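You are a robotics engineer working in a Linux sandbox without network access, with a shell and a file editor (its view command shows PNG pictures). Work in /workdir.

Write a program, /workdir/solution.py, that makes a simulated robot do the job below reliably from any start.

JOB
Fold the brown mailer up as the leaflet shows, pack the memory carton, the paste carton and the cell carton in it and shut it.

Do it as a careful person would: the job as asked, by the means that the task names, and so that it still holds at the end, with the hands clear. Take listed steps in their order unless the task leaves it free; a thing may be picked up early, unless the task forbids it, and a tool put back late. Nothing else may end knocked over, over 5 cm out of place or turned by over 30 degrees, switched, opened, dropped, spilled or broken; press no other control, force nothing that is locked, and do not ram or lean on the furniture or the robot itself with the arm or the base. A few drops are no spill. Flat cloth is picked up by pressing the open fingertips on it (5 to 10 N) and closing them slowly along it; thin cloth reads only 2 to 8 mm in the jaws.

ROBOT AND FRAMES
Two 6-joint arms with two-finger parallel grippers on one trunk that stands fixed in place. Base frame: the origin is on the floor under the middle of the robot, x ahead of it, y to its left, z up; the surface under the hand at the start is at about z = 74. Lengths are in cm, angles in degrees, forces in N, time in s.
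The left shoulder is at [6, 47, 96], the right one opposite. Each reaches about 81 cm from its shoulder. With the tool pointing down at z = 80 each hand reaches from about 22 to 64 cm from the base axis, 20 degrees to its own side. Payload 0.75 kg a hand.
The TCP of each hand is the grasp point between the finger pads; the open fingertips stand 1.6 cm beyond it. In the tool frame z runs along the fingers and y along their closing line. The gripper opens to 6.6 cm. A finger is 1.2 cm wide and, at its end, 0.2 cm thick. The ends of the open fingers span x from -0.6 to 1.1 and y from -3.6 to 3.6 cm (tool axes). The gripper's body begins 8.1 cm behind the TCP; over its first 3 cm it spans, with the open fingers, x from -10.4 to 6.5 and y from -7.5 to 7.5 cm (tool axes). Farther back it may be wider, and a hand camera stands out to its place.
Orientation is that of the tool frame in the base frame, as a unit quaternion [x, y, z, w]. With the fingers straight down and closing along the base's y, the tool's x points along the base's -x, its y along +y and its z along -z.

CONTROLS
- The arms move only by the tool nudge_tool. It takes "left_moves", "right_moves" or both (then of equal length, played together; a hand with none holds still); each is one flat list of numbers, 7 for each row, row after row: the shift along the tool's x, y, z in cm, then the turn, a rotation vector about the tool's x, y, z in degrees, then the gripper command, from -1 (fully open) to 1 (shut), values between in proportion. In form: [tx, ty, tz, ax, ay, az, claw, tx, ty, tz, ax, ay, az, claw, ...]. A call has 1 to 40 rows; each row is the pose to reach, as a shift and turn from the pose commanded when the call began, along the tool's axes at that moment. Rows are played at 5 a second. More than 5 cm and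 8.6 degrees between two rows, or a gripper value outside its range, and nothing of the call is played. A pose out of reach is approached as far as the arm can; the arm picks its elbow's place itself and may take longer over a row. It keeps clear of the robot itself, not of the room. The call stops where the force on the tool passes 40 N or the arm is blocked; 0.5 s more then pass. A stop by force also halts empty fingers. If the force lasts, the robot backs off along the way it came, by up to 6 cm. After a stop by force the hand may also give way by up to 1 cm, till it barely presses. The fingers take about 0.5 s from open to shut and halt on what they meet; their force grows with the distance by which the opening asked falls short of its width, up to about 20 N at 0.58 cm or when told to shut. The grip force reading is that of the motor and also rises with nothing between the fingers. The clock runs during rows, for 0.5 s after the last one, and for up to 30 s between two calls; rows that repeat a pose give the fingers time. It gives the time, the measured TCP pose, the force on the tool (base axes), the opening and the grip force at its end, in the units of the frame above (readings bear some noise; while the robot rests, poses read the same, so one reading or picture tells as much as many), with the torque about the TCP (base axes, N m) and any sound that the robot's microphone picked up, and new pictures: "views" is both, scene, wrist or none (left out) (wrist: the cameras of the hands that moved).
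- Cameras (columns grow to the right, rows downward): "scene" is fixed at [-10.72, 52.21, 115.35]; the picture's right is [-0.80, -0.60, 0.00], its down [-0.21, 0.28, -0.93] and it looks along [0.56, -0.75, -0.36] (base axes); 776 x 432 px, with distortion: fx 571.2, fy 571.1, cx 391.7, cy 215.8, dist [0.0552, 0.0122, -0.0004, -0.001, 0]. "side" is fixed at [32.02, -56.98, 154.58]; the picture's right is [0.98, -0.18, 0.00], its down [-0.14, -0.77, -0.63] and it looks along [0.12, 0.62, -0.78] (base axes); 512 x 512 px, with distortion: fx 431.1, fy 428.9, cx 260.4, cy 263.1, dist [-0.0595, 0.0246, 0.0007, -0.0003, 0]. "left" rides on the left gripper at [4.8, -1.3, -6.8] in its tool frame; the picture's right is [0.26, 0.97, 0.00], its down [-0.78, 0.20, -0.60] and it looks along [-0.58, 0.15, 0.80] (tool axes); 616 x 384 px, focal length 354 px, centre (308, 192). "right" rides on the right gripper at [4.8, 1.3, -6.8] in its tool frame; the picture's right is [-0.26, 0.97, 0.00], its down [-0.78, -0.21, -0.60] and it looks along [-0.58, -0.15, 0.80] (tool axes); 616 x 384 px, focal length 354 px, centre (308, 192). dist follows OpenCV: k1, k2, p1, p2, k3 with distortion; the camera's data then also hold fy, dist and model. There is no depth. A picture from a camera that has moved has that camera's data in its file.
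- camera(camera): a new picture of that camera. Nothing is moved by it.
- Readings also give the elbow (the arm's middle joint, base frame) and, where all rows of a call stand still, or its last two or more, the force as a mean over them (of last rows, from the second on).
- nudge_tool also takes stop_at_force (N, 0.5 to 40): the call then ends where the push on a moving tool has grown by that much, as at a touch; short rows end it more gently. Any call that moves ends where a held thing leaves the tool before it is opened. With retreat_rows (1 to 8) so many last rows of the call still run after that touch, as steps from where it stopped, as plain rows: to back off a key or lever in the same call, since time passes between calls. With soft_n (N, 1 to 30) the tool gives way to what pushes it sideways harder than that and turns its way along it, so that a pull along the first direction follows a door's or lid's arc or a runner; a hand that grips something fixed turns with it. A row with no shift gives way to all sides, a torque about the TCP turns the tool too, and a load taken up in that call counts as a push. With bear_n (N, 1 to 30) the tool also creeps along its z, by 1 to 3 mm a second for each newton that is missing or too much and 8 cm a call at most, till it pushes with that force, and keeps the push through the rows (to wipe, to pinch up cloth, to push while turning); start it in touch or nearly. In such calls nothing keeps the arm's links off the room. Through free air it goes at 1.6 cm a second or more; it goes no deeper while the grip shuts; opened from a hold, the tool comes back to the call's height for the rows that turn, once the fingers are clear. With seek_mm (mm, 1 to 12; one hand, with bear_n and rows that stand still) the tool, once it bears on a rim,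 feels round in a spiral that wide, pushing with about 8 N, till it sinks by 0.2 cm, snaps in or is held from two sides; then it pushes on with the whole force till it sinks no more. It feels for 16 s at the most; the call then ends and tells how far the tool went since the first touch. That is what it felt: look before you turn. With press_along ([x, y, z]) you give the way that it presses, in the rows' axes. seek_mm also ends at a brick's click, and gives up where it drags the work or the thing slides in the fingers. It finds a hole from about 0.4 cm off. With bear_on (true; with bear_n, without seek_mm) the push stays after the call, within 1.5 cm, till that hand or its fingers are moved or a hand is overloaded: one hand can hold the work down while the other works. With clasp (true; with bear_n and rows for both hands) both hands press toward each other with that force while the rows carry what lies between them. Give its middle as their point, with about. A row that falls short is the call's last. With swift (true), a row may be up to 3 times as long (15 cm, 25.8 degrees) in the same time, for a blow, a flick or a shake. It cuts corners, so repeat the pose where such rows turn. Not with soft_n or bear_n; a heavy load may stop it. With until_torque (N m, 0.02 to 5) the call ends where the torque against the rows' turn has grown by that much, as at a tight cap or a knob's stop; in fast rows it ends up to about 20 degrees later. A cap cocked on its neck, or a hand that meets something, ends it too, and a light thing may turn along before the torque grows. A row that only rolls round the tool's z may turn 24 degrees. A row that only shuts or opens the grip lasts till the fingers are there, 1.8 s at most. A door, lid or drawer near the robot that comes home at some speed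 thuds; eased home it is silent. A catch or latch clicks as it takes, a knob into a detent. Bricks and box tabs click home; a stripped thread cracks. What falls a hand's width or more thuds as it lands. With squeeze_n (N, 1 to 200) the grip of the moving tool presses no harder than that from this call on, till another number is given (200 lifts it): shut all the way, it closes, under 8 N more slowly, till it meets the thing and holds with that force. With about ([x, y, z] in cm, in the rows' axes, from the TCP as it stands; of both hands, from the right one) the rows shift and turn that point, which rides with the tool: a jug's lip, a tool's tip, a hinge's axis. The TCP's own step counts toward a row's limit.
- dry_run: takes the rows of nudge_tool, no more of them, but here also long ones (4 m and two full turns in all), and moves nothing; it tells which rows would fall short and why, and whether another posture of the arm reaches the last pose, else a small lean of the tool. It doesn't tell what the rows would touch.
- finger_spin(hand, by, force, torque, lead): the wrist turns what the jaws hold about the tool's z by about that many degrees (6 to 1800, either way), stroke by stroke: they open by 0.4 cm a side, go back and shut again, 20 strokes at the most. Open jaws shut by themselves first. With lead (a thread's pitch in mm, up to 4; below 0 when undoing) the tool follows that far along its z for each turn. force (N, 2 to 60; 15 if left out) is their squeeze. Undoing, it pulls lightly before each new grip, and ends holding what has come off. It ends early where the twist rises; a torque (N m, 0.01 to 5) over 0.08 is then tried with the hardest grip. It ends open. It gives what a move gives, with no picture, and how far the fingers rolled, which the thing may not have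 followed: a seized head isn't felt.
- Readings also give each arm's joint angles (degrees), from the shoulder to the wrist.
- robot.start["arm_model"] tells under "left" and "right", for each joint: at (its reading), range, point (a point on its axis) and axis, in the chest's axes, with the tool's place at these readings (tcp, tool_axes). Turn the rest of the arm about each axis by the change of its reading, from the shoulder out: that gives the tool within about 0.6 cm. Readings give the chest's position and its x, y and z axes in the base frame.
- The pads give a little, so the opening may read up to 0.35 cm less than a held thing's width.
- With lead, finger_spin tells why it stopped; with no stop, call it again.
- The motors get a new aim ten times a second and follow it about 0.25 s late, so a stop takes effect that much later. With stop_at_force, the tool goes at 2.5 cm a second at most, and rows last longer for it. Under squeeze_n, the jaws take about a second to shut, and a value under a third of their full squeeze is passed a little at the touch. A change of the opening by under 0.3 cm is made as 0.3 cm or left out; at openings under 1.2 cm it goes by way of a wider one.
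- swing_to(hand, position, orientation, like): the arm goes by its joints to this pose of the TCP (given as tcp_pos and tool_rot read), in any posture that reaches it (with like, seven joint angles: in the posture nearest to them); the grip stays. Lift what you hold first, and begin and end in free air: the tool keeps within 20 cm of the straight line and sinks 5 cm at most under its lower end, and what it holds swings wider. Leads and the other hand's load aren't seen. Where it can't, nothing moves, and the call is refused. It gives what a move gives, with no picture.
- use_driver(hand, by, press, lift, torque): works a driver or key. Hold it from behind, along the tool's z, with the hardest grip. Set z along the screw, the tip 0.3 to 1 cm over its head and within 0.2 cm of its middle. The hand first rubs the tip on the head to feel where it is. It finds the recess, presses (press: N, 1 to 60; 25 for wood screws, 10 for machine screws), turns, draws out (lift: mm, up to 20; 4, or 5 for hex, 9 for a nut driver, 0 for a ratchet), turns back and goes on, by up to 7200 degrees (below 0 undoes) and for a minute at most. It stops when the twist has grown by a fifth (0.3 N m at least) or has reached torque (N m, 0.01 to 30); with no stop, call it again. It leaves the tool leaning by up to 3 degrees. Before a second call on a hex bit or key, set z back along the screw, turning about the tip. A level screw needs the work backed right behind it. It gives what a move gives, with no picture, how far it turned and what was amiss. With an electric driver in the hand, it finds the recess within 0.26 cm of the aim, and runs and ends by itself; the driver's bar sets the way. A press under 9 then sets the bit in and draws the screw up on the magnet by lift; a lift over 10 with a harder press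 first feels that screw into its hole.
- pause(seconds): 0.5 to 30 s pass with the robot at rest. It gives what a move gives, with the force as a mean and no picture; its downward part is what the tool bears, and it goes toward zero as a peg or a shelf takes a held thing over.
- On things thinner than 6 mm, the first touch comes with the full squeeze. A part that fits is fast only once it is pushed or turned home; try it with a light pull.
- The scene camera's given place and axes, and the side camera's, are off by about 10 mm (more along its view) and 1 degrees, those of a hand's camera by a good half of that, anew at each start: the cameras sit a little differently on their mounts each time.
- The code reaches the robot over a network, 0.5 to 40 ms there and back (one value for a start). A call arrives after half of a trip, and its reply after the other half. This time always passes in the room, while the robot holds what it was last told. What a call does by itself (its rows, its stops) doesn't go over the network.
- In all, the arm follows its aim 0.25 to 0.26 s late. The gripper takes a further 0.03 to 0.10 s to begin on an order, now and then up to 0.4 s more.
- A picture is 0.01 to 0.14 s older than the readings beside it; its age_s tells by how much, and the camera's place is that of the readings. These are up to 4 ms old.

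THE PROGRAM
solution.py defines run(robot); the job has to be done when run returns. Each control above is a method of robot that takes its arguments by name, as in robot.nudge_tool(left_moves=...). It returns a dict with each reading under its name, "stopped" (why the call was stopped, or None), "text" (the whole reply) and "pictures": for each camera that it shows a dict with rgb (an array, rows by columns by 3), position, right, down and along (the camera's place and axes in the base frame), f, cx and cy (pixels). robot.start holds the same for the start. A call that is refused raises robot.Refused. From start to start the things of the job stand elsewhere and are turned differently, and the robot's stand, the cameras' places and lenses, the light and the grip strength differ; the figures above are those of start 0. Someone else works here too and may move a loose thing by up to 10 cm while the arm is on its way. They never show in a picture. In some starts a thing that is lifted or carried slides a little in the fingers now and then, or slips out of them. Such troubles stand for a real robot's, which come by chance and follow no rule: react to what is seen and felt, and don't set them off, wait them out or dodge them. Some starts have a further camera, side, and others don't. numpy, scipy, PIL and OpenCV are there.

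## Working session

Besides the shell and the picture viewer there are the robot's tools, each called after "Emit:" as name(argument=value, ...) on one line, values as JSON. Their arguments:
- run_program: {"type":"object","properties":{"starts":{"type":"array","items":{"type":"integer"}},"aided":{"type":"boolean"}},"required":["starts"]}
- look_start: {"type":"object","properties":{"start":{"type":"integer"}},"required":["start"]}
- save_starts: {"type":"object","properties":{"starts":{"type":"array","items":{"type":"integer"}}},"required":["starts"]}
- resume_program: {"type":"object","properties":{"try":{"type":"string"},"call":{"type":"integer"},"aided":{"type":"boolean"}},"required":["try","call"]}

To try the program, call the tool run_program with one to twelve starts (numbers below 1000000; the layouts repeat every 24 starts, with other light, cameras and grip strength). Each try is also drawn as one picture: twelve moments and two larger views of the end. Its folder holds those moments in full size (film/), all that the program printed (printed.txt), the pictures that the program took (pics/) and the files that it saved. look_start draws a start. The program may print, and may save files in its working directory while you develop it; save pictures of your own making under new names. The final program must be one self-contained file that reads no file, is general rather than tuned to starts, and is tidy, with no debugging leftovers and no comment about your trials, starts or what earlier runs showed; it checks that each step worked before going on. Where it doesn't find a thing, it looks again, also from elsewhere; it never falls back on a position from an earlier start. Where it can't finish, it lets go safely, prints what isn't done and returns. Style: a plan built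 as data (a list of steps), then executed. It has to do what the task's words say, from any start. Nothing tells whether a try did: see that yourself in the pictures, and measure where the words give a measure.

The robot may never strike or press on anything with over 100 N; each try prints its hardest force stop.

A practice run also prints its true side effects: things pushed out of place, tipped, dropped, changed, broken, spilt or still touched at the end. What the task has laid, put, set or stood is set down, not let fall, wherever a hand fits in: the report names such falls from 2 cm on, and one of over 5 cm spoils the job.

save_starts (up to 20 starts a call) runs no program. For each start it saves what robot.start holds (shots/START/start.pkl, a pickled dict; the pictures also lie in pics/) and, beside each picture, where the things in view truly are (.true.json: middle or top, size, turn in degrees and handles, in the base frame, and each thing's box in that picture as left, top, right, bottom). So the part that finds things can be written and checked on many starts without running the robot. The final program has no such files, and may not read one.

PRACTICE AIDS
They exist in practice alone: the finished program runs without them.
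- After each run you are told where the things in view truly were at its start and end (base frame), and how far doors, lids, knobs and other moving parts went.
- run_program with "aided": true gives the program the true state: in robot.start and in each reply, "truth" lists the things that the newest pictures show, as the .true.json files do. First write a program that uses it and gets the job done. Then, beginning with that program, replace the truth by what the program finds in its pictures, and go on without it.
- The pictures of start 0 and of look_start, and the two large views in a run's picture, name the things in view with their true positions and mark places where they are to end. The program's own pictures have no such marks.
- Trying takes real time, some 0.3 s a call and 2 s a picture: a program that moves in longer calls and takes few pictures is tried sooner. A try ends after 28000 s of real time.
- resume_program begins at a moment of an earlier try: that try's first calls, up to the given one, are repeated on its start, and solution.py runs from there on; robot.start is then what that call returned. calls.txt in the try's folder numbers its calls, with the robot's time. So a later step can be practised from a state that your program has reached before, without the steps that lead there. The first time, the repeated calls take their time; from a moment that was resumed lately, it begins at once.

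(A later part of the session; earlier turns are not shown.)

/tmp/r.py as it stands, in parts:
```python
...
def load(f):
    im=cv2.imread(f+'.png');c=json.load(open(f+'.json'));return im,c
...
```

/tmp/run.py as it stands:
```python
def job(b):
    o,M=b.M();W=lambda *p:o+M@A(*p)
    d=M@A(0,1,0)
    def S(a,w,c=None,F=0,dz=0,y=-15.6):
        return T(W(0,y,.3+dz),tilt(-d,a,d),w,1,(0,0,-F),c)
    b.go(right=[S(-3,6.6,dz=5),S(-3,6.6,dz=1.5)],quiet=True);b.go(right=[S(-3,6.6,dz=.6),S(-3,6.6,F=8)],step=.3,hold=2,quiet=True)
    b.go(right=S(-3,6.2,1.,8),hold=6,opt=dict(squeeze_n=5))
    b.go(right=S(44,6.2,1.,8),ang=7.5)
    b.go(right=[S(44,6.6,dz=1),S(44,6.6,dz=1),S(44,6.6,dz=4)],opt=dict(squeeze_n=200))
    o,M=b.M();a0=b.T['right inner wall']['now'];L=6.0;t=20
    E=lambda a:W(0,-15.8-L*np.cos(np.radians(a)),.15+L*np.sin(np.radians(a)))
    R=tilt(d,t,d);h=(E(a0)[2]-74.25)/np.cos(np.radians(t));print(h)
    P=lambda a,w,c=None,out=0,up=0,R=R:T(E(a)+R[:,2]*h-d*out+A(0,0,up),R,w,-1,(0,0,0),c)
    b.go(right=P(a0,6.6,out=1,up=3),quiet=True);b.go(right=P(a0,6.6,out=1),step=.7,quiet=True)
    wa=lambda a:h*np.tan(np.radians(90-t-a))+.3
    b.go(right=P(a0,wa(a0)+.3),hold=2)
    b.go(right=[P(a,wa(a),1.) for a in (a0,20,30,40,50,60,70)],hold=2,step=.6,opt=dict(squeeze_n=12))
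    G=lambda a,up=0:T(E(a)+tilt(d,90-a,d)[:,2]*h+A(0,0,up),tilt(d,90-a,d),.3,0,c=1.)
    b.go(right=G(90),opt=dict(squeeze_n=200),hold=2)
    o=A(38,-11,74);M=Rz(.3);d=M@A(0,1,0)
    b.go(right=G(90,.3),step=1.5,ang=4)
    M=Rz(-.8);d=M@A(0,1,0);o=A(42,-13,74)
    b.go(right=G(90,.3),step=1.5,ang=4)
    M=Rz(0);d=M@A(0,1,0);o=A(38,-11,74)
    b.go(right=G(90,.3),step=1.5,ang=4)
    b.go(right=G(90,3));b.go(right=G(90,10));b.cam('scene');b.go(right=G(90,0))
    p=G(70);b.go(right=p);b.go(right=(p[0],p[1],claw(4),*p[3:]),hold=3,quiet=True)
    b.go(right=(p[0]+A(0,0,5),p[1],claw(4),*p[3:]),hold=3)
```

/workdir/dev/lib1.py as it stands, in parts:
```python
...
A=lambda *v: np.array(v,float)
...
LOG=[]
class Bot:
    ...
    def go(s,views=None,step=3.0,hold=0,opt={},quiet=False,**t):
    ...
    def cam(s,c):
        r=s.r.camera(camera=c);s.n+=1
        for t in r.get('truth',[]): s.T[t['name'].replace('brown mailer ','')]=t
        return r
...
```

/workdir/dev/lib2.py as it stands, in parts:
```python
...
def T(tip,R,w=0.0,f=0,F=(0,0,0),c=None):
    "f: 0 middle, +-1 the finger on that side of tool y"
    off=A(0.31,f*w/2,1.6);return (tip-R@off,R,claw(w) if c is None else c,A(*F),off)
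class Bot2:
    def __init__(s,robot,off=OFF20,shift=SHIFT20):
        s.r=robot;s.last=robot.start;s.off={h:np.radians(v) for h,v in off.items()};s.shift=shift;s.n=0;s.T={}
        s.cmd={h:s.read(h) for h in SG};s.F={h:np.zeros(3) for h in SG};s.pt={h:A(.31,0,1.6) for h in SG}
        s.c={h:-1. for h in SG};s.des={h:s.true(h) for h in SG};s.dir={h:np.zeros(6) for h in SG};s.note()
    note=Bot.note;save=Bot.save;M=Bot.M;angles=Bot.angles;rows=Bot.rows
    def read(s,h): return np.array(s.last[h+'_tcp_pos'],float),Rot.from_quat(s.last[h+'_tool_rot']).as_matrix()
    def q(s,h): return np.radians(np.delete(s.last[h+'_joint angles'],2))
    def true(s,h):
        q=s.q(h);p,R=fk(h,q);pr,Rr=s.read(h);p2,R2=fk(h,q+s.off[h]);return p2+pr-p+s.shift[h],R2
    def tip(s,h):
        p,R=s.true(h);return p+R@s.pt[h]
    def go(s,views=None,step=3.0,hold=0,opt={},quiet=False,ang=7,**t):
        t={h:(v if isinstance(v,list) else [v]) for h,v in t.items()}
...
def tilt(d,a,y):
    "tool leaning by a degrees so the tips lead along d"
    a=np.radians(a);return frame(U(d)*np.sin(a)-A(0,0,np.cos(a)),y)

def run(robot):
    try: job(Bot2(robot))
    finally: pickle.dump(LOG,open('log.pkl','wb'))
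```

Emit:
run_program(starts=[20], aided=true)

```text
start 20: the program ran to its end; ended at 18 s after 9 calls; force stops 0; side effects: none; picture: runs/020_start20/film.png
truly, at the start (base frame, cm): brown mailer middle [34.5, -7.5, 74.1], turned -103.0 degrees; memory carton middle [42.7, 19.2, 74.8], turned -171.0 degrees; brown mailer inside top [34.9, -7.6, 74.3], turned -103.0 degrees; paste carton middle [67.5, 13.2, 74.9], turned 131.0 degrees; cell carton middle [48.7, 9.3, 74.8], turned 88.0 degrees; brown mailer back wall middle [42.6, -9.3, 74.1], turned to -0.0 degrees (shut 90.0, open 0.0); brown mailer front wall middle [26.5, -5.7, 74.1], turned to 0.0 degrees (shut 90.0, open 0.0); brown mailer right outer wall middle [31.9, -19.3, 74.1], turned to -0.0 degrees (shut 90.0, open 0.0); brown mailer right back ear middle [40.1, -19.8, 74.1], turned to 0.0 degrees (shut 90.0, open 0.0); brown mailer right front ear middle [24.2, -16.3, 74.1], turned to -0.0 degrees (shut 90.0, open 0.0); brown mailer right wall top middle [31.2, -22.7, 74.1], turned to -0.0 degrees (shut 90.0, open 0.0); brown mailer left outer wall middle [37.1, 4.2, 74.1], turned to -0.0 degrees (shut 90.0, open 0.0); brown mailer left back ear middle [44.8, 1.2, 74.1], turned to 0.0 degrees (shut 90.0, open 0.0); brown mailer left front ear middle [28.9, 4.7, 74.1], turned to -0.0 degrees (shut 90.0, open 0.0); brown mailer lid middle [50.6, -11.1, 74.1], turned to -0.0 degrees (shut 90.0, open 0.0); brown mailer right inner wall middle [30.4, -26.0, 74.1], turned to -0.0 degrees (shut 90.0, open 0.0)
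truly, at the end (base frame, cm): brown mailer middle [35.6, -5.0, 74.2], turned -103.0 degrees; memory carton middle [42.9, 19.4, 74.8], turned -173.0 degrees; brown mailer inside top [36.0, -5.1, 74.3], turned -103.0 degrees; paste carton middle [67.5, 13.2, 74.9], turned 131.0 degrees; cell carton middle [48.7, 9.3, 74.8], turned 88.0 degrees; brown mailer right inner wall middle [31.4, -23.2, 75.1], turned to 17.5 degrees (shut 90.0, open 0.0); brown mailer right wall top middle [32.1, -20.1, 74.2], turned to 1.0 degrees (shut 90.0, open 0.0); brown mailer right outer wall middle [32.9, -16.7, 74.2], turned to -0.1 degrees (shut 90.0, open 0.0); brown mailer right back ear middle [41.1, -17.3, 74.2], turned to 0.0 degrees (shut 90.0, open 0.0); brown mailer right front ear middle [25.2, -13.6, 74.2], turned to 0.0 degrees (shut 90.0, open 0.0); brown mailer right lid wing middle [49.4, -18.5, 74.2], turned to 0.0 degrees (shut 90.0, open 0.0); brown mailer back wall middle [43.7, -6.9, 74.2], turned to -0.0 degrees (shut 90.0, open 0.0); brown mailer front wall middle [27.6, -3.1, 74.2], turned to 0.0 degrees (shut 90.0, open 0.0); brown mailer lid middle [51.6, -8.7, 74.2], turned to -0.0 degrees (shut 90.0, open 0.0); washing basket middle [40.0, -54.0, 75.7], turned -90.0 degrees; brown mailer tuck flap middle [59.2, -10.5, 74.2], turned to -0.0 degrees (shut 90.0, open 0.0)
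truly, parts that move: brown mailer back wall turns from 90 (shut) to 0 (open) degrees: -0 at the start, -0.1 to -0 on the way, -0 at the end; brown mailer front wall turns from 90 (shut) to 0 (open) degrees: 0 at the start, 0 to 0 on the way, 0 at the end; brown mailer right outer wall turns from 90 (shut) to 0 (open) degrees: -0 at the start, -0.8 to -0 on the way, -0.1 at the end; brown mailer right back ear turns from 90 (shut) to 0 (open) degrees: 0 at the start, 0 to 0 on the way, 0 at the end; brown mailer right front ear turns from 90 (shut) to 0 (open) degrees: -0 at the start, -0 to -0 on the way, 0 at the end; brown mailer right wall top turns from 90 (shut) to 0 (open) degrees: -0 at the start, -4.5 to 2.1 on the way, 1 at the end; brown mailer left outer wall turns from 90 (shut) to 0 (open) degrees: -0 at the start, -0 to -0 on the way, -0 at the end; brown mailer left back ear turns from 90 (shut) to 0 (open) degrees: 0 at the start, 0 to 0 on the way, 0 at the end
3 r [ -0.02 -15.5    0.3 ] at [ -0.31 -15.92   0.29] F [ -6. -10.  15.] 6.21 5.6 M34.5,-7.6,0.0,-13,t0 
4 r [ -0.34 -15.88   0.3 ] at [ -0.45 -15.81   0.37] F [ -5. -12.  18.] 6.13 4.3 M34.9,-7.3,0.0,-13,t0 RIW=43.3 RWT=2.1
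5 r [ -0.34 -15.88   4.3 ] at [ -0.31 -15.82   4.23] F [ 4.  7. -6.] 6.59 0.1 M34.9,-7.3,0.0,-13,t0 RIW=15.8
1.6321097434613918
8 r [  0.07 -22.73   0.25] at [ -0.13 -22.46   0.38] F [-1.  1.  3.] 2.89 0.2 M35.6,-5.7,0.0,-14,t0 RIW=12.6 RWT=-1.0
STOPPED stopped in row 8 (right hand): the held thing left the tool; the commanded pose is now the measured one []
```

```bash
cd /workdir
python - <<'E'
s=open('/tmp/run.py').read()
a=s.index("    b.go(right=P(a0,6.6,out=1,up=3)");e=s.index("    G=lambda")
s=s[:a]+'''    wa=lambda a:h*np.tan(np.radians(90-t-a))+.3
    w0=wa(a0)+1.2
    b.go(right=P(a0,w0,out=1.5,up=3),quiet=True,hold=2);b.go(right=[P(a0,w0,out=.7,up=.6),P(a0,w0,out=.6)],step=.7)
    b.go(right=P(a0,w0-1.2,1.),hold=4,opt=dict(squeeze_n=12))
    for aa in ((20,25),(30,35),(40,50),(60,70)):
        b.go(right=[P(a,wa(a),1.) for a in aa],step=.6)
'''+s[e:]
open('/tmp/run.py','w').write(s)
E
cat dev/lib1.py dev/lib2.py /tmp/run.py > solution.py
```

```text
(no output)
```

Emit:
run_program(starts=[20], aided=true)

```text
start 20: the program ran to its end; ended at 38 s after 23 calls; force stops 0; side effects: none; picture: runs/021_start20/film.png
truly, at the start (base frame, cm): brown mailer middle [34.5, -7.5, 74.1], turned -103.0 degrees; memory carton middle [42.7, 19.2, 74.8], turned -171.0 degrees; brown mailer inside top [34.9, -7.6, 74.3], turned -103.0 degrees; paste carton middle [67.5, 13.2, 74.9], turned 131.0 degrees; cell carton middle [48.7, 9.3, 74.8], turned 88.0 degrees; brown mailer back wall middle [42.6, -9.3, 74.1], turned to -0.0 degrees (shut 90.0, open 0.0); brown mailer front wall middle [26.5, -5.7, 74.1], turned to 0.0 degrees (shut 90.0, open 0.0); brown mailer right outer wall middle [31.9, -19.3, 74.1], turned to -0.0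 degrees (shut 90.0, open 0.0); brown mailer right back ear middle [40.1, -19.8, 74.1], turned to 0.0 degrees (shut 90.0, open 0.0); brown mailer right front ear middle [24.2, -16.3, 74.1], turned to -0.0 degrees (shut 90.0, open 0.0); brown mailer right wall top middle [31.2, -22.7, 74.1], turned to -0.0 degrees (shut 90.0, open 0.0); brown mailer left outer wall middle [37.1, 4.2, 74.1], turned to -0.0 degrees (shut 90.0, open 0.0); brown mailer left back ear middle [44.8, 1.2, 74.1], turned to 0.0 degrees (shut 90.0, open 0.0); brown mailer left front ear middle [28.9, 4.7, 74.1], turned to -0.0 degrees (shut 90.0, open 0.0); brown mailer lid middle [50.6, -11.1, 74.1], turned to -0.0 degrees (shut 90.0, open 0.0); brown mailer right inner wall middle [30.4, -26.0, 74.1], turned to -0.0 degrees (shut 90.0, open 0.0)
truly, at the end (base frame, cm): brown mailer middle [35.7, -5.4, 74.2], turned -104.0 degrees; memory carton middle [42.7, 19.2, 74.8], turned -171.0 degrees; brown mailer inside top [36.1, -5.5, 74.3], turned -104.0 degrees; paste carton middle [67.5, 13.2, 74.9], turned 131.0 degrees; cell carton middle [48.7, 9.3, 74.8], turned 88.0 degrees; brown mailer right inner wall middle [31.2, -23.7, 74.7], turned to 12.4 degrees (shut 90.0, open 0.0); brown mailer right wall top middle [32.0, -20.4, 74.2], turned to -1.5 degrees (shut 90.0, open 0.0); brown mailer right back ear middle [41.0, -17.8, 74.2], turned to 0.0 degrees (shut 90.0, open 0.0); brown mailer right outer wall middle [32.8, -17.0, 74.2], turned to -0.3 degrees (shut 90.0, open 0.0); brown mailer right lid wing middle [49.3, -19.0, 74.2], turned to -0.0 degrees (shut 90.0, open 0.0); brown mailer right front ear middle [25.2, -13.9, 74.2], turned to -0.0 degrees (shut 90.0, open 0.0); brown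 mailer back wall middle [43.7, -7.4, 74.2], turned to -0.1 degrees (shut 90.0, open 0.0); brown mailer lid middle [51.6, -9.3, 74.2], turned to 0.0 degrees (shut 90.0, open 0.0); washing basket middle [40.0, -54.0, 75.7], turned -90.0 degrees; brown mailer tuck flap middle [59.2, -11.1, 74.2], turned to 0.0 degrees (shut 90.0, open 0.0); brown mailer front wall middle [27.6, -3.4, 74.2], turned to 0.0 degrees (shut 90.0, open 0.0)
truly, parts that move: brown mailer back wall turns from 90 (shut) to 0 (open) degrees: -0 at the start, -0.1 to -0 on the way, -0.1 at the end; brown mailer front wall turns from 90 (shut) to 0 (open) degrees: 0 at the start, 0 to 0 on the way, 0 at the end; brown mailer right outer wall turns from 90 (shut) to 0 (open) degrees: -0 at the start, -0.9 to -0 on the way, -0.3 at the end; brown mailer right back ear turns from 90 (shut) to 0 (open) degrees: 0 at the start, 0 to 0 on the way, 0 at the end; brown mailer right front ear turns from 90 (shut) to 0 (open) degrees: -0 at the start, -0 to -0 on the way, -0 at the end; brown mailer right wall top turns from 90 (shut) to 0 (open) degrees: -0 at the start, -4.5 to 1.9 on the way, -1.5 at the end; brown mailer left outer wall turns from 90 (shut) to 0 (open) degrees: -0 at the start, -0 to -0 on the way, -0 at the end; brown mailer left back ear turns from 90 (shut) to 0 (open) degrees: 0 at the start, 0 to 0.2 on the way, 0.2 at the end
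3 r [ -0.27 -15.6    0.3 ] at [ -0.55 -15.93   0.28] F [-4. -5. 15.] 6.16 5.7 M34.5,-7.5,0.0,-12,t0 
4 r [ -0.34 -15.88   0.3 ] at [ -0.48 -15.83   0.36] F [ -5. -12.  18.] 6.1 4.5 M34.9,-7.3,0.0,-13,t0 RIW=43.6 RWT=1.9
5 r [ -0.32 -15.98   4.3 ] at [ -0.28 -15.85   4.28] F [ 4.  9. -6.] 6.59 0.0 M34.9,-7.2,0.0,-13,t0 RIW=16.1
1.6642547629099305
7 r [ -0.16 -22.25   0.25] at [ -0.1  -22.01   0.38] F [-4. -5.  6.] 3.81 0.1 M35.2,-6.6,0.0,-13,t0 RIW=5.1 RWT=-4.5
8 r [  0.03 -22.93   0.25] at [  0.13 -22.63   0.41] F [-4. -5.  3.] 0.0 0.0 M35.7,-5.4,0.0,-14,t0 RIW=7.6 RWT=-3.3
9 r [  0.02 -22.61   1.12] at [  0.17 -22.1    1.45] F [ 2.  2. -6.] 0.0 0.1 M35.7,-5.4,0.0,-14,t0 RIW=12.4 RWT=-1.5
10 r [  0.01 -22.08   2.03] at [ -0.04 -21.82   2.28] F [-0. -1. -6.] 0.0 0.0 M35.7,-5.4,0.0,-14,t0 RIW=12.4 RWT=-1.5
11 r [ -0.01 -21.02   3.18] at [ -0.09 -20.8    3.44] F [-1. -1. -5.] 0.0 0.0 M35.7,-5.4,0.0,-14,t0 RIW=12.4 RWT=-1.5
12 r [ -0.04 -19.22   4.22] at [  0.03 -19.02   4.52] F [-1. -1. -6.] 0.0 0.1 M35.7,-5.4,0.0,-14,t0 RIW=12.4 RWT=-1.5
13 r [ -0.07 -17.74   4.49] at [ -0.06 -17.68   4.65] F [-4. -7.  1.] 0.0 0.0 M35.7,-5.4,0.0,-14,t0 RIW=12.4 RWT=-1.5
14 r [ 11.77 -18.39   4.79] at [ 11.58 -18.36   4.84] F [-6. -6.  2.] 0.0 0.1 M35.7,-5.4,0.0,-14,t0 RIW=12.4 RWT=-1.5
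15 r [ -0.38 -19.27   4.79] at [ -0.36 -19.12   4.96] F [ 5.  8. -5.] 0.0 0.0 M35.7,-5.4,0.0,-14,t0 RIW=12.4 RWT=-1.5
16 r [  7.41 -20.21   4.79] at [  7.2  -20.08   4.9 ] F [-7. -6.  1.] 0.0 0.0 M35.7,-5.4,0.0,-14,t0 RIW=12.4 RWT=-1.5
17 r [  7.41 -20.21   7.49] at [  7.21 -20.07   7.52] F [ 0.  1. -6.] 0.0 0.1 M35.7,-5.4,0.0,-14,t0 RIW=12.4 RWT=-1.5
18 r [  7.41 -20.21  14.49] at [  7.2  -20.23  14.46] F [ 1.  0. -6.] 0.0 0.1 M35.7,-5.4,0.0,-14,t0 RIW=12.4 RWT=-1.5
20 r [  7.41 -20.21   4.49] at [  7.31 -20.16   4.6 ] F [2. 1. 4.] 0.0 0.0 M35.7,-5.4,0.0,-14,t0 RIW=12.4 RWT=-1.5
21 r [  7.77 -21.65   4.22] at [  7.53 -21.51   4.28] F [ 8.  5. -4.] 0.0 0.0 M35.7,-5.4,0.0,-14,t0 RIW=12.4 RWT=-1.5
23 r [  7.77 -21.65   9.22] at [  7.53 -21.53   9.26] F [ 0.  1. -7.] 4.0 0.2 M35.7,-5.4,0.0,-14,t0 RIW=12.4 RWT=-1.5
```

```bash
cd /workdir; python - <<'E'
s=open('/tmp/run.py').read()
s=s.replace("W(0,y,.3+dz)","W(2.5,y,.3+dz)").replace("E=lambda a:W(0,","E=lambda a:W(2.5,").replace("w0=wa(a0)+1.2","w0=wa(a0)+2.6").replace("out=1.5,up=3","out=2.2,up=3").replace("out=.7,up=.6","out=1.5,up=.6").replace("out=.6)","out=1.3)").replace("w0-1.2","w0-2.6")
s=s.replace("    for aa in","    if b.last['right_grip_width']<.5: return\n    for aa in")
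open('/tmp/run.py','w').write(s)
E
cat dev/lib1.py dev/lib2.py /tmp/run.py > solution.py
```

```text
(no output)
```

Emit:
run_program(starts=[20], aided=true)

```text
start 20: the program ran to its end; ended at 40 s after 23 calls; force stops 0; side effects: none; picture: runs/022_start20/film.png
truly, at the start (base frame, cm): brown mailer middle [34.5, -7.5, 74.1], turned -103.0 degrees; memory carton middle [42.7, 19.2, 74.8], turned -171.0 degrees; brown mailer inside top [34.9, -7.6, 74.3], turned -103.0 degrees; paste carton middle [67.5, 13.2, 74.9], turned 131.0 degrees; cell carton middle [48.7, 9.3, 74.8], turned 88.0 degrees; brown mailer back wall middle [42.6, -9.3, 74.1], turned to -0.0 degrees (shut 90.0, open 0.0); brown mailer front wall middle [26.5, -5.7, 74.1], turned to 0.0 degrees (shut 90.0, open 0.0); brown mailer right outer wall middle [31.9, -19.3, 74.1], turned to -0.0 degrees (shut 90.0, open 0.0); brown mailer right back ear middle [40.1, -19.8, 74.1], turned to 0.0 degrees (shut 90.0, open 0.0); brown mailer right front ear middle [24.2, -16.3, 74.1], turned to -0.0 degrees (shut 90.0, open 0.0); brown mailer right wall top middle [31.2, -22.7, 74.1], turned to -0.0 degrees (shut 90.0, open 0.0); brown mailer left outer wall middle [37.1, 4.2, 74.1], turned to -0.0 degrees (shut 90.0, open 0.0); brown mailer left back ear middle [44.8, 1.2, 74.1], turned to 0.0 degrees (shut 90.0, open 0.0); brown mailer left front ear middle [28.9, 4.7, 74.1], turned to -0.0 degrees (shut 90.0, open 0.0); brown mailer lid middle [50.6, -11.1, 74.1], turned to -0.0 degrees (shut 90.0, open 0.0); brown mailer right inner wall middle [30.4, -26.0, 74.1], turned to -0.0 degrees (shut 90.0, open 0.0)
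truly, at the end (base frame, cm): brown mailer middle [37.2, -10.6, 74.2], turned -90.0 degrees; memory carton middle [42.7, 19.2, 74.8], turned -171.0 degrees; brown mailer inside top [37.6, -10.6, 74.3], turned -90.0 degrees; paste carton middle [67.5, 13.2, 74.9], turned 131.0 degrees; cell carton middle [61.8, 1.9, 74.8], turned 92.0 degrees; brown mailer right inner wall middle [37.3, -28.6, 76.4], turned to 45.2 degrees (shut 90.0, open 0.0); brown mailer right wall top middle [37.3, -26.1, 74.2], turned to 1.1 degrees (shut 90.0, open 0.0); brown mailer right outer wall middle [37.3, -22.6, 74.2], turned to -0.0 degrees (shut 90.0, open 0.0); brown mailer right back ear middle [45.4, -21.3, 74.2], turned to 0.1 degrees (shut 90.0, open 0.0); brown mailer right front ear middle [29.1, -21.4, 74.2], turned to 0.1 degrees (shut 90.0, open 0.0); brown mailer right lid wing middle [53.7, -20.5, 74.2], turned to 0.1 degrees (shut 90.0, open 0.0); brown mailer back wall middle [45.5, -10.6, 74.2], turned to -0.1 degrees (shut 90.0, open 0.0); brown mailer front wall middle [28.9, -10.7, 74.2], turned to 0.1 degrees (shut 90.0, open 0.0); brown mailer lid middle [53.6, -10.5, 74.2], turned to 0.1 degrees (shut 90.0, open 0.0); washing basket middle [40.0, -54.0, 75.7], turned -90.0 degrees; screen cloth middle [44.0, -56.5, 76.4], its own corners [[36.9, -47.5, 74.5], [35.0, -54.0, 74.5], [51.7, -60.8, 77.8], [50.2, -51.3, 76.7]], 29% lying open
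truly, parts that move: brown mailer back wall turns from 90 (shut) to 0 (open) degrees: -0 at the start, -0.1 to 0.2 on the way, -0.1 at the end; brown mailer front wall turns from 90 (shut) to 0 (open) degrees: 0 at the start, 0 to 0.1 on the way, 0.1 at the end; brown mailer right outer wall turns from 90 (shut) to 0 (open) degrees: -0 at the start, -0.1 to 6.1 on the way, -0 at the end; brown mailer right back ear turns from 90 (shut) to 0 (open) degrees: 0 at the start, 0 to 0.1 on the way, 0.1 at the end; brown mailer right front ear turns from 90 (shut) to 0 (open) degrees: -0 at the start, -0 to 0.1 on the way, 0.1 at the end; brown mailer right wall top turns from 90 (shut) to 0 (open) degrees: -0 at the start, -0.6 to 12.5 on the way, 1.1 at the end; brown mailer left outer wall turns from 90 (shut) to 0 (open) degrees: -0 at the start, -0 to -0 on the way, -0 at the end; brown mailer left back ear turns from 90 (shut) to 0 (open) degrees: 0 at the start, 0 to 0.9 on the way, 0.9 at the end
3 r [  2.48 -15.5    0.3 ] at [  2.13 -15.75   0.3 ] F [-6. -6. 13.] 5.89 3.5 M34.5,-7.6,0.0,-13,t0 
4 r [  2.23 -15.76   0.3 ] at [  2.02 -15.73   0.27] F [ -6. -13.  17.] 5.81 5.1 M34.8,-7.4,0.0,-13,t0 RIW=43.0 RWT=2.4
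5 r [  2.13 -15.79   4.3 ] at [  2.18 -15.71   4.24] F [ 4.  8. -6.] 6.59 0.0 M34.9,-7.4,0.0,-13,t0 RIW=15.8
1.6321097434613918
7 r [  2.5  -22.32   0.25] at [  2.49 -22.01   0.43] F [-4. -4.  6.] 5.21 0.0 M34.9,-7.4,0.0,-13,t0 RIW=15.8
8 r [  2.52 -21.52   0.25] at [  2.66 -21.1    0.46] F [-3. -4.  5.] 2.16 11.8 M35.0,-6.9,0.0,-13,t0 RIW=16.9
9 r [  2.36 -21.29   1.15] at [  2.51 -20.74   1.7 ] F [-0. -1. -0.] 1.35 12.1 M34.8,-6.8,-0.1,-12,t0 RIW=27.0 RWT=2.6
10 r [  2.45 -20.64   2.06] at [  2.57 -20.14   2.6 ] F [-0. -0. -2.] 0.97 11.5 M34.7,-6.9,0.0,-12,t0 RIW=32.8 RWT=5.8
11 r [  2.54 -19.47   3.21] at [  2.59 -19.1    3.7 ] F [ 1. -0. -4.] 0.54 10.8 M34.6,-7.0,-0.1,-12,t0 RIW=41.1 RWT=10.8
12 r [  2.83 -17.83   4.25] at [  2.87 -17.62   4.61] F [ 0. -1. -5.] 0.24 11.9 M34.7,-6.8,-0.1,-13,t0 RIW=52.6 ROW=1.6 RWT=12.5
13 r [  2.7  -16.15   4.52] at [  2.74 -15.91   4.82] F [-4. -6.  2.] 0.22 20.8 M34.5,-7.0,0.0,-12,t0 RIW=76.1 RWT=11.8
14 r [  2.85 -16.16   4.82] at [  2.71 -15.87   4.91] F [-10.  -2.   2.] 0.22 20.6 M37.1,-11.0,0.0,19,t0 RIW=78.3 ROW=1.1 RWT=9.0
15 r [  2.91 -16.1    4.82] at [  2.85 -15.87   5.06] F [ 1.  9. -4.] 0.22 21.1 M41.5,-12.2,0.0,-44,t0 RIW=78.1 ROW=2.0 RWT=8.3
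16 r [  3.1  -16.     4.82] at [  2.92 -15.77   4.91] F [-9. -4.  1.] 0.22 21.0 M37.4,-10.8,0.0,0,t0 RIW=79.4 ROW=1.2 RWT=8.2
17 r [  3.02 -15.86   7.52] at [  2.83 -15.68   7.48] F [ 1.  1. -6.] 0.19 21.3 M37.2,-11.0,0.8,1,t4 RIW=71.2 ROW=6.1 RWT=7.7
18 r [  3.04 -15.06  14.52] at [  2.83 -14.92  14.45] F [ 1.  0. -6.] 0.19 20.7 M37.2,-11.8,4.8,1,t16 RIW=61.8 ROW=6.1 RWT=5.6
20 r [  2.92 -15.85   4.52] at [  2.85 -15.71   4.74] F [1. 0. 8.] 0.19 20.9 M37.3,-11.0,0.0,1,t0 RIW=82.6 RWT=6.7
21 r [  3.   -17.45   4.25] at [  2.91 -17.29   4.46] F [ 9.  2. -2.] 0.19 20.8 M37.2,-10.9,0.0,1,t0 RIW=67.4 RWT=2.1
23 r [  3.3  -17.69   9.25] at [  3.03 -17.42   9.22] F [ 1.  0. -7.] 4.0 0.0 M37.2,-10.6,0.0,0,t0 RIW=45.2 RWT=1.1
```

```bash
cd /workdir; cp /tmp/run.py dev/exp_pinch.py
python - <<'E'
s=open('/workdir/dev/lib2.py').read()
s=s.replace("    note=Bot.note;","""    def resume(s,run,call):
        L=pickle.load(open(f'/workdir/runs/{run}/log.pkl','rb'));t=s.last['time_s']
        e=min(L,key=lambda e:abs(e[1]['time_s']-t));s.cmd=dict(e[0]);s.n=call
        for f in L:
            if f[1]['time_s']<=t:
                for k in f[1].get('truth',[]): s.T[k['name'].replace('brown mailer ','')]=k
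        LOG[:]=[f for f in L if f[1]['time_s']<=t]
    note=Bot.note;""")
open('/workdir/dev/lib2.py','w').write(s)
E
cat > /tmp/run.py <<'E'
rad=np.radians
def lean(az,t,yaz=None):
    "tips lead toward azimuth az by t; jaws line along azimuth yaz"
    d=lambda a:A(np.cos(rad(a)),np.sin(rad(a)),0)
    return tilt(d(az),t,d(az if yaz is None else yaz))
def job(b):
    b.resume('022_start20',23)
    o,M=b.M();W=lambda *p:o+M@A(*p)
    RL=M@lean(-60,35,120)
    b.go(right=T(W(5,-22,14),M@lean(90,30),6.6,-1),left=T(W(-3,5,12),RL),quiet=True)
    S=lambda y,z,F=(0,0,0):T(W(17.5,y,z),M@lean(90,30),6.6,-1,M@A(*F))
    b.go(right=[S(-14.5,8),S(-14.2,2)],left=T(W(-3,4,2),RL),quiet=True)
    b.go(left=[T(W(-3,4,.9),RL),T(W(-3,4,.4),RL,F=(0,0,-9))],right=[S(-14,.7),S(-14,.15,(0,0,-2))],step=.4,hold=1)
    b.go(right=[S(-13.1,0.15,(0,0,-2)),S(-12.9,0.15,(0,3,-2))],hold=1,step=.4)
    def arc(a,r=5.2,F=3,c=-7.71):
        a=rad(a);return S(c-r*np.cos(a),.15+r*np.sin(a),(0,F*np.cos(a),-F*np.sin(a)*.5))
    b.go(right=[arc(a) for a in (10,20,30,40,50)])
    def C(a,r,Y,s,az=90,t=48):
        a=rad(a);return T(W(5.15+r*np.cos(a)-s*np.sin(a),Y,.15+r*np.sin(a)+s*np.cos(a)),M@lean(az,t))
    b.go(right=[S(-14,4.5),S(-17,6),C(0,12.3,-15.5,5),C(0,12.3,-14,1.5)])
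    b.go(right=[C(0,12.3,-13.6,.35),C(0,12.3,-12.2,.35)],step=.7)
    b.go(right=[C(0,12.3,-11.7,1.3),C(0,12.3,-10.8,2.2)],step=.7)
    b.go(right=[C(a,12.3,-10.8+a/30,2.2-a/25) for a in(10,20,30,40)],step=1.5)
    b.go(right=[C(a,12.3,-9.4+(a-40)/30,.6-(a-40)/40,90+(a-40)/2) for a in(50,60,70,80,90)],step=1.5)
    b.cam('scene');b.cam('side')
    b.go(right=[C(a,12,-7,-.6,115) for a in(100,110)],step=1.5)
    b.go(left=[T(W(-3,4,1.2),RL),T(W(-4,14,3),RL),T(W(-3,14.3,1),M@lean(-75,40,105))],step=2)
    b.go(left=T(W(-3,14.3,.4),M@lean(-75,40,105),F=(0,0,-9)),step=.3,quiet=True)
    b.go(right=[C(a,11.5-(a-110)/15,-7+(a-110)/15,-.5,115-(a-110)/2,48-(a-110)/2) for a in(120,130,140,150,160)],step=1.5)
    b.cam('scene');b.cam('side')
    b.go(right=C(168,7.5,-3,-.3,90,20),step=.5)
    p=C(174,7.5,-3,-.3,90,20)
    b.go(right=p,step=.5)
    b.go(right=[C(a,8,-7,-.6,115,48) for a in(160,140,120,100)]+[C(95,8,-18,-.6,115,48)],step=2)
    b.go(right=T(W(0,-25,20),M@lean(90,20)),views='both')
E
cat dev/lib1.py dev/lib2.py /tmp/run.py > solution.py
```

```text
(no output)
```

Emit:
resume_program(try="022_start20", call=23, aided=true)

```text
start 20: the program crashed; ended at 61 s after 14 calls; force stops 0; side effects: wj mailer is still touched; picture: runs/023_start20/film.png
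truly, at the start (base frame, cm): brown mailer middle [34.5, -7.5, 74.1], turned -103.0 degrees; memory carton middle [42.7, 19.2, 74.8], turned -171.0 degrees; brown mailer inside top [34.9, -7.6, 74.3], turned -103.0 degrees; paste carton middle [67.5, 13.2, 74.9], turned 131.0 degrees; cell carton middle [48.7, 9.3, 74.8], turned 88.0 degrees; brown mailer back wall middle [42.6, -9.3, 74.1], turned to -0.0 degrees (shut 90.0, open 0.0); brown mailer front wall middle [26.5, -5.7, 74.1], turned to 0.0 degrees (shut 90.0, open 0.0); brown mailer right outer wall middle [31.9, -19.3, 74.1], turned to -0.0 degrees (shut 90.0, open 0.0); brown mailer right back ear middle [40.1, -19.8, 74.1], turned to 0.0 degrees (shut 90.0, open 0.0); brown mailer right front ear middle [24.2, -16.3, 74.1], turned to -0.0 degrees (shut 90.0, open 0.0); brown mailer right wall top middle [31.2, -22.7, 74.1], turned to -0.0 degrees (shut 90.0, open 0.0); brown mailer left outer wall middle [37.1, 4.2, 74.1], turned to -0.0 degrees (shut 90.0, open 0.0); brown mailer left back ear middle [44.8, 1.2, 74.1], turned to 0.0 degrees (shut 90.0, open 0.0); brown mailer left front ear middle [28.9, 4.7, 74.1], turned to -0.0 degrees (shut 90.0, open 0.0); brown mailer lid middle [50.6, -11.1, 74.1], turned to -0.0 degrees (shut 90.0, open 0.0); brown mailer right inner wall middle [30.4, -26.0, 74.1], turned to -0.0 degrees (shut 90.0, open 0.0)
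truly, at the end (base frame, cm): brown mailer middle [37.5, -10.3, 74.1], turned -86.0 degrees; memory carton middle [42.7, 19.2, 74.8], turned -171.0 degrees; brown mailer inside top [37.9, -10.2, 74.3], turned -86.0 degrees; paste carton middle [67.5, 13.2, 74.9], turned 131.0 degrees; cell carton middle [61.8, 1.9, 74.8], turned 92.0 degrees; brown mailer left outer wall middle [36.7, 1.7, 74.2], turned to 0.2 degrees (shut 90.0, open 0.0); brown mailer left front ear middle [28.6, -0.1, 74.2], turned to 1.2 degrees (shut 90.0, open 0.0); brown mailer front wall middle [29.2, -10.8, 74.2], turned to 0.2 degrees (shut 90.0, open 0.0); brown mailer left wall top middle [36.5, 5.2, 74.2], turned to 1.0 degrees (shut 90.0, open 0.0); brown mailer left back ear middle [44.9, 1.0, 74.2], turned to 0.9 degrees (shut 90.0, open 0.0); brown mailer back wall middle [45.8, -9.7, 74.2], turned to 0.0 degrees (shut 90.0, open 0.0); brown mailer right outer wall middle [38.3, -22.2, 74.2], turned to 0.3 degrees (shut 90.0, open 0.0); brown mailer left inner wall middle [36.3, 8.6, 74.3], turned to 1.1 degrees (shut 90.0, open 0.0); brown mailer right inner wall middle [38.6, -28.2, 76.4], turned to 44.6 degrees (shut 90.0, open 0.0); brown mailer right back ear middle [46.3, -20.5, 74.2], turned to 0.1 degrees (shut 90.0, open 0.0); brown mailer right wall top middle [38.5, -25.7, 74.2], turned to 0.9 degrees (shut 90.0, open 0.0)
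truly, parts that move: brown mailer back wall turns from 90 (shut) to 0 (open) degrees: -0 at the start, -0.1 to 0.2 on the way, 0 at the end; brown mailer front wall turns from 90 (shut) to 0 (open) degrees: 0 at the start, 0 to 0.2 on the way, 0.2 at the end; brown mailer right outer wall turns from 90 (shut) to 0 (open) degrees: -0 at the start, -0.1 to 6.1 on the way, 0.3 at the end; brown mailer right back ear turns from 90 (shut) to 0 (open) degrees: 0 at the start, 0 to 0.1 on the way, 0.1 at the end; brown mailer right front ear turns from 90 (shut) to 0 (open) degrees: -0 at the start, -0 to 0.1 on the way, 0.1 at the end; brown mailer right wall top turns from 90 (shut) to 0 (open) degrees: -0 at the start, -0.6 to 12.5 on the way, 0.9 at the end; brown mailer left outer wall turns from 90 (shut) to 0 (open) degrees: -0 at the start, -0 to 0.6 on the way, 0.2 at the end; brown mailer left back ear turns from 90 (shut) to 0 (open) degrees: 0 at the start, 0 to 0.9 on the way, 0.9 at the end
26 l [-2.9  4.   0.4] at [-2.64  4.28  0.36] F [ 3. -8. 14.] 0.0 16.3 
26 r [ 17.6  -14.     0.15] at [ 17.46 -13.99   0.12] F [-6. -2.  8.] 6.56 0.1 M37.1,-10.6,-0.1,0,t0 LFE=1.2 LIW=1.2 LWT=1.1 RIW=45.2 RWT=1.1
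27 r [ 16.59 -14.09   0.15] at [ 16.36 -13.01   0.16] F [-10.  -6.   4.] 6.59 0.1 M37.4,-10.3,-0.1,3,t0 LFE=1.2 LIW=1.1 LWT=1.0 RIW=45.2 RWT=1.1
28 r [ 16.37 -12.52   4.13] at [ 15.52 -10.96   3.59] F [ 0.  1. -7.] 6.59 0.0 M37.5,-10.3,-0.1,4,t0 LFE=1.2 LIW=1.1 LWT=1.0 RIW=45.2 RWT=1.1
29 r [ 16.11 -15.46   1.65] at [ 15.86 -15.09   1.63] F [-10.  -1.   5.] 0.0 15.5 M37.5,-10.3,-0.1,4,t0 LFE=1.2 LIW=1.1 LWT=1.0 RIW=44.6 RWT=1.1
30 r [ 16.24 -13.67   0.5 ] at [ 16.07 -13.33   0.51] F [-11.  -2.   5.] 0.0 15.6 M37.5,-10.3,-0.1,4,t0 LFE=1.2 LIW=1.1 LWT=1.0 RIW=44.6 RWT=1.1
31 r [ 16.33 -12.27   2.35] at [ 16.01 -12.04   1.77] F [-1.  0. -7.] 0.0 15.3 M37.5,-10.3,-0.1,4,t0 LFE=1.2 LIW=1.1 LWT=1.0 RIW=44.6 RWT=1.1
32 r [ 13.17 -10.71   8.52] at [ 13.06 -10.57   8.18] F [12.  2. -5.] 0.0 16.0 M37.5,-10.3,-0.1,4,t0 LFE=1.2 LIW=1.1 LWT=1.0 RIW=44.6 RWT=1.1
33 r [ 4.93 -8.4  12.45] at [ 4.76 -8.41 12.16] F [10.  3. -5.] 0.0 15.4 M37.5,-10.3,-0.1,4,t0 LFE=1.2 LIW=1.1 LWT=1.0 RIW=44.6
36 r [ 0.8  -7.37 11.63] at [ 0.76 -7.37 11.55] F [11.  2. -5.] 0.0 15.5 M37.5,-10.3,-0.1,4,t0 LFE=1.2 LIW=1.1 LWT=1.0 RIW=44.6
Traceback (most recent call last):
  File "solution.py", line 170, in run
    try: job(Bot2(robot))
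         ~~~^^^^^^^^^^^^^
  File "solution.py", line 198, in job
    b.go(left=[T(W(-3,4,1.2),RL),T(W(-4,14,3),RL),T(W(-3,14.3,1),M@lean(-75,40,105))],step=2)
    ~~~~^^^^^^^^^^^^^^^^^^^^^^^^^^^^^^^^^^^^^^^^^^^^^^^^^^^^^^^^^^^^^^^^^^^^^^^^^^^^^^^^^^^^^
  File "solution.py", line 146, in go
    s.last=s.r.nudge_tool(**kw,**opt);s.n+=1
           ~~~~~~~~~~~~~~^^^^^^^^^^^^
Refused: row 1 steps farther than a row can; nothing moved
```

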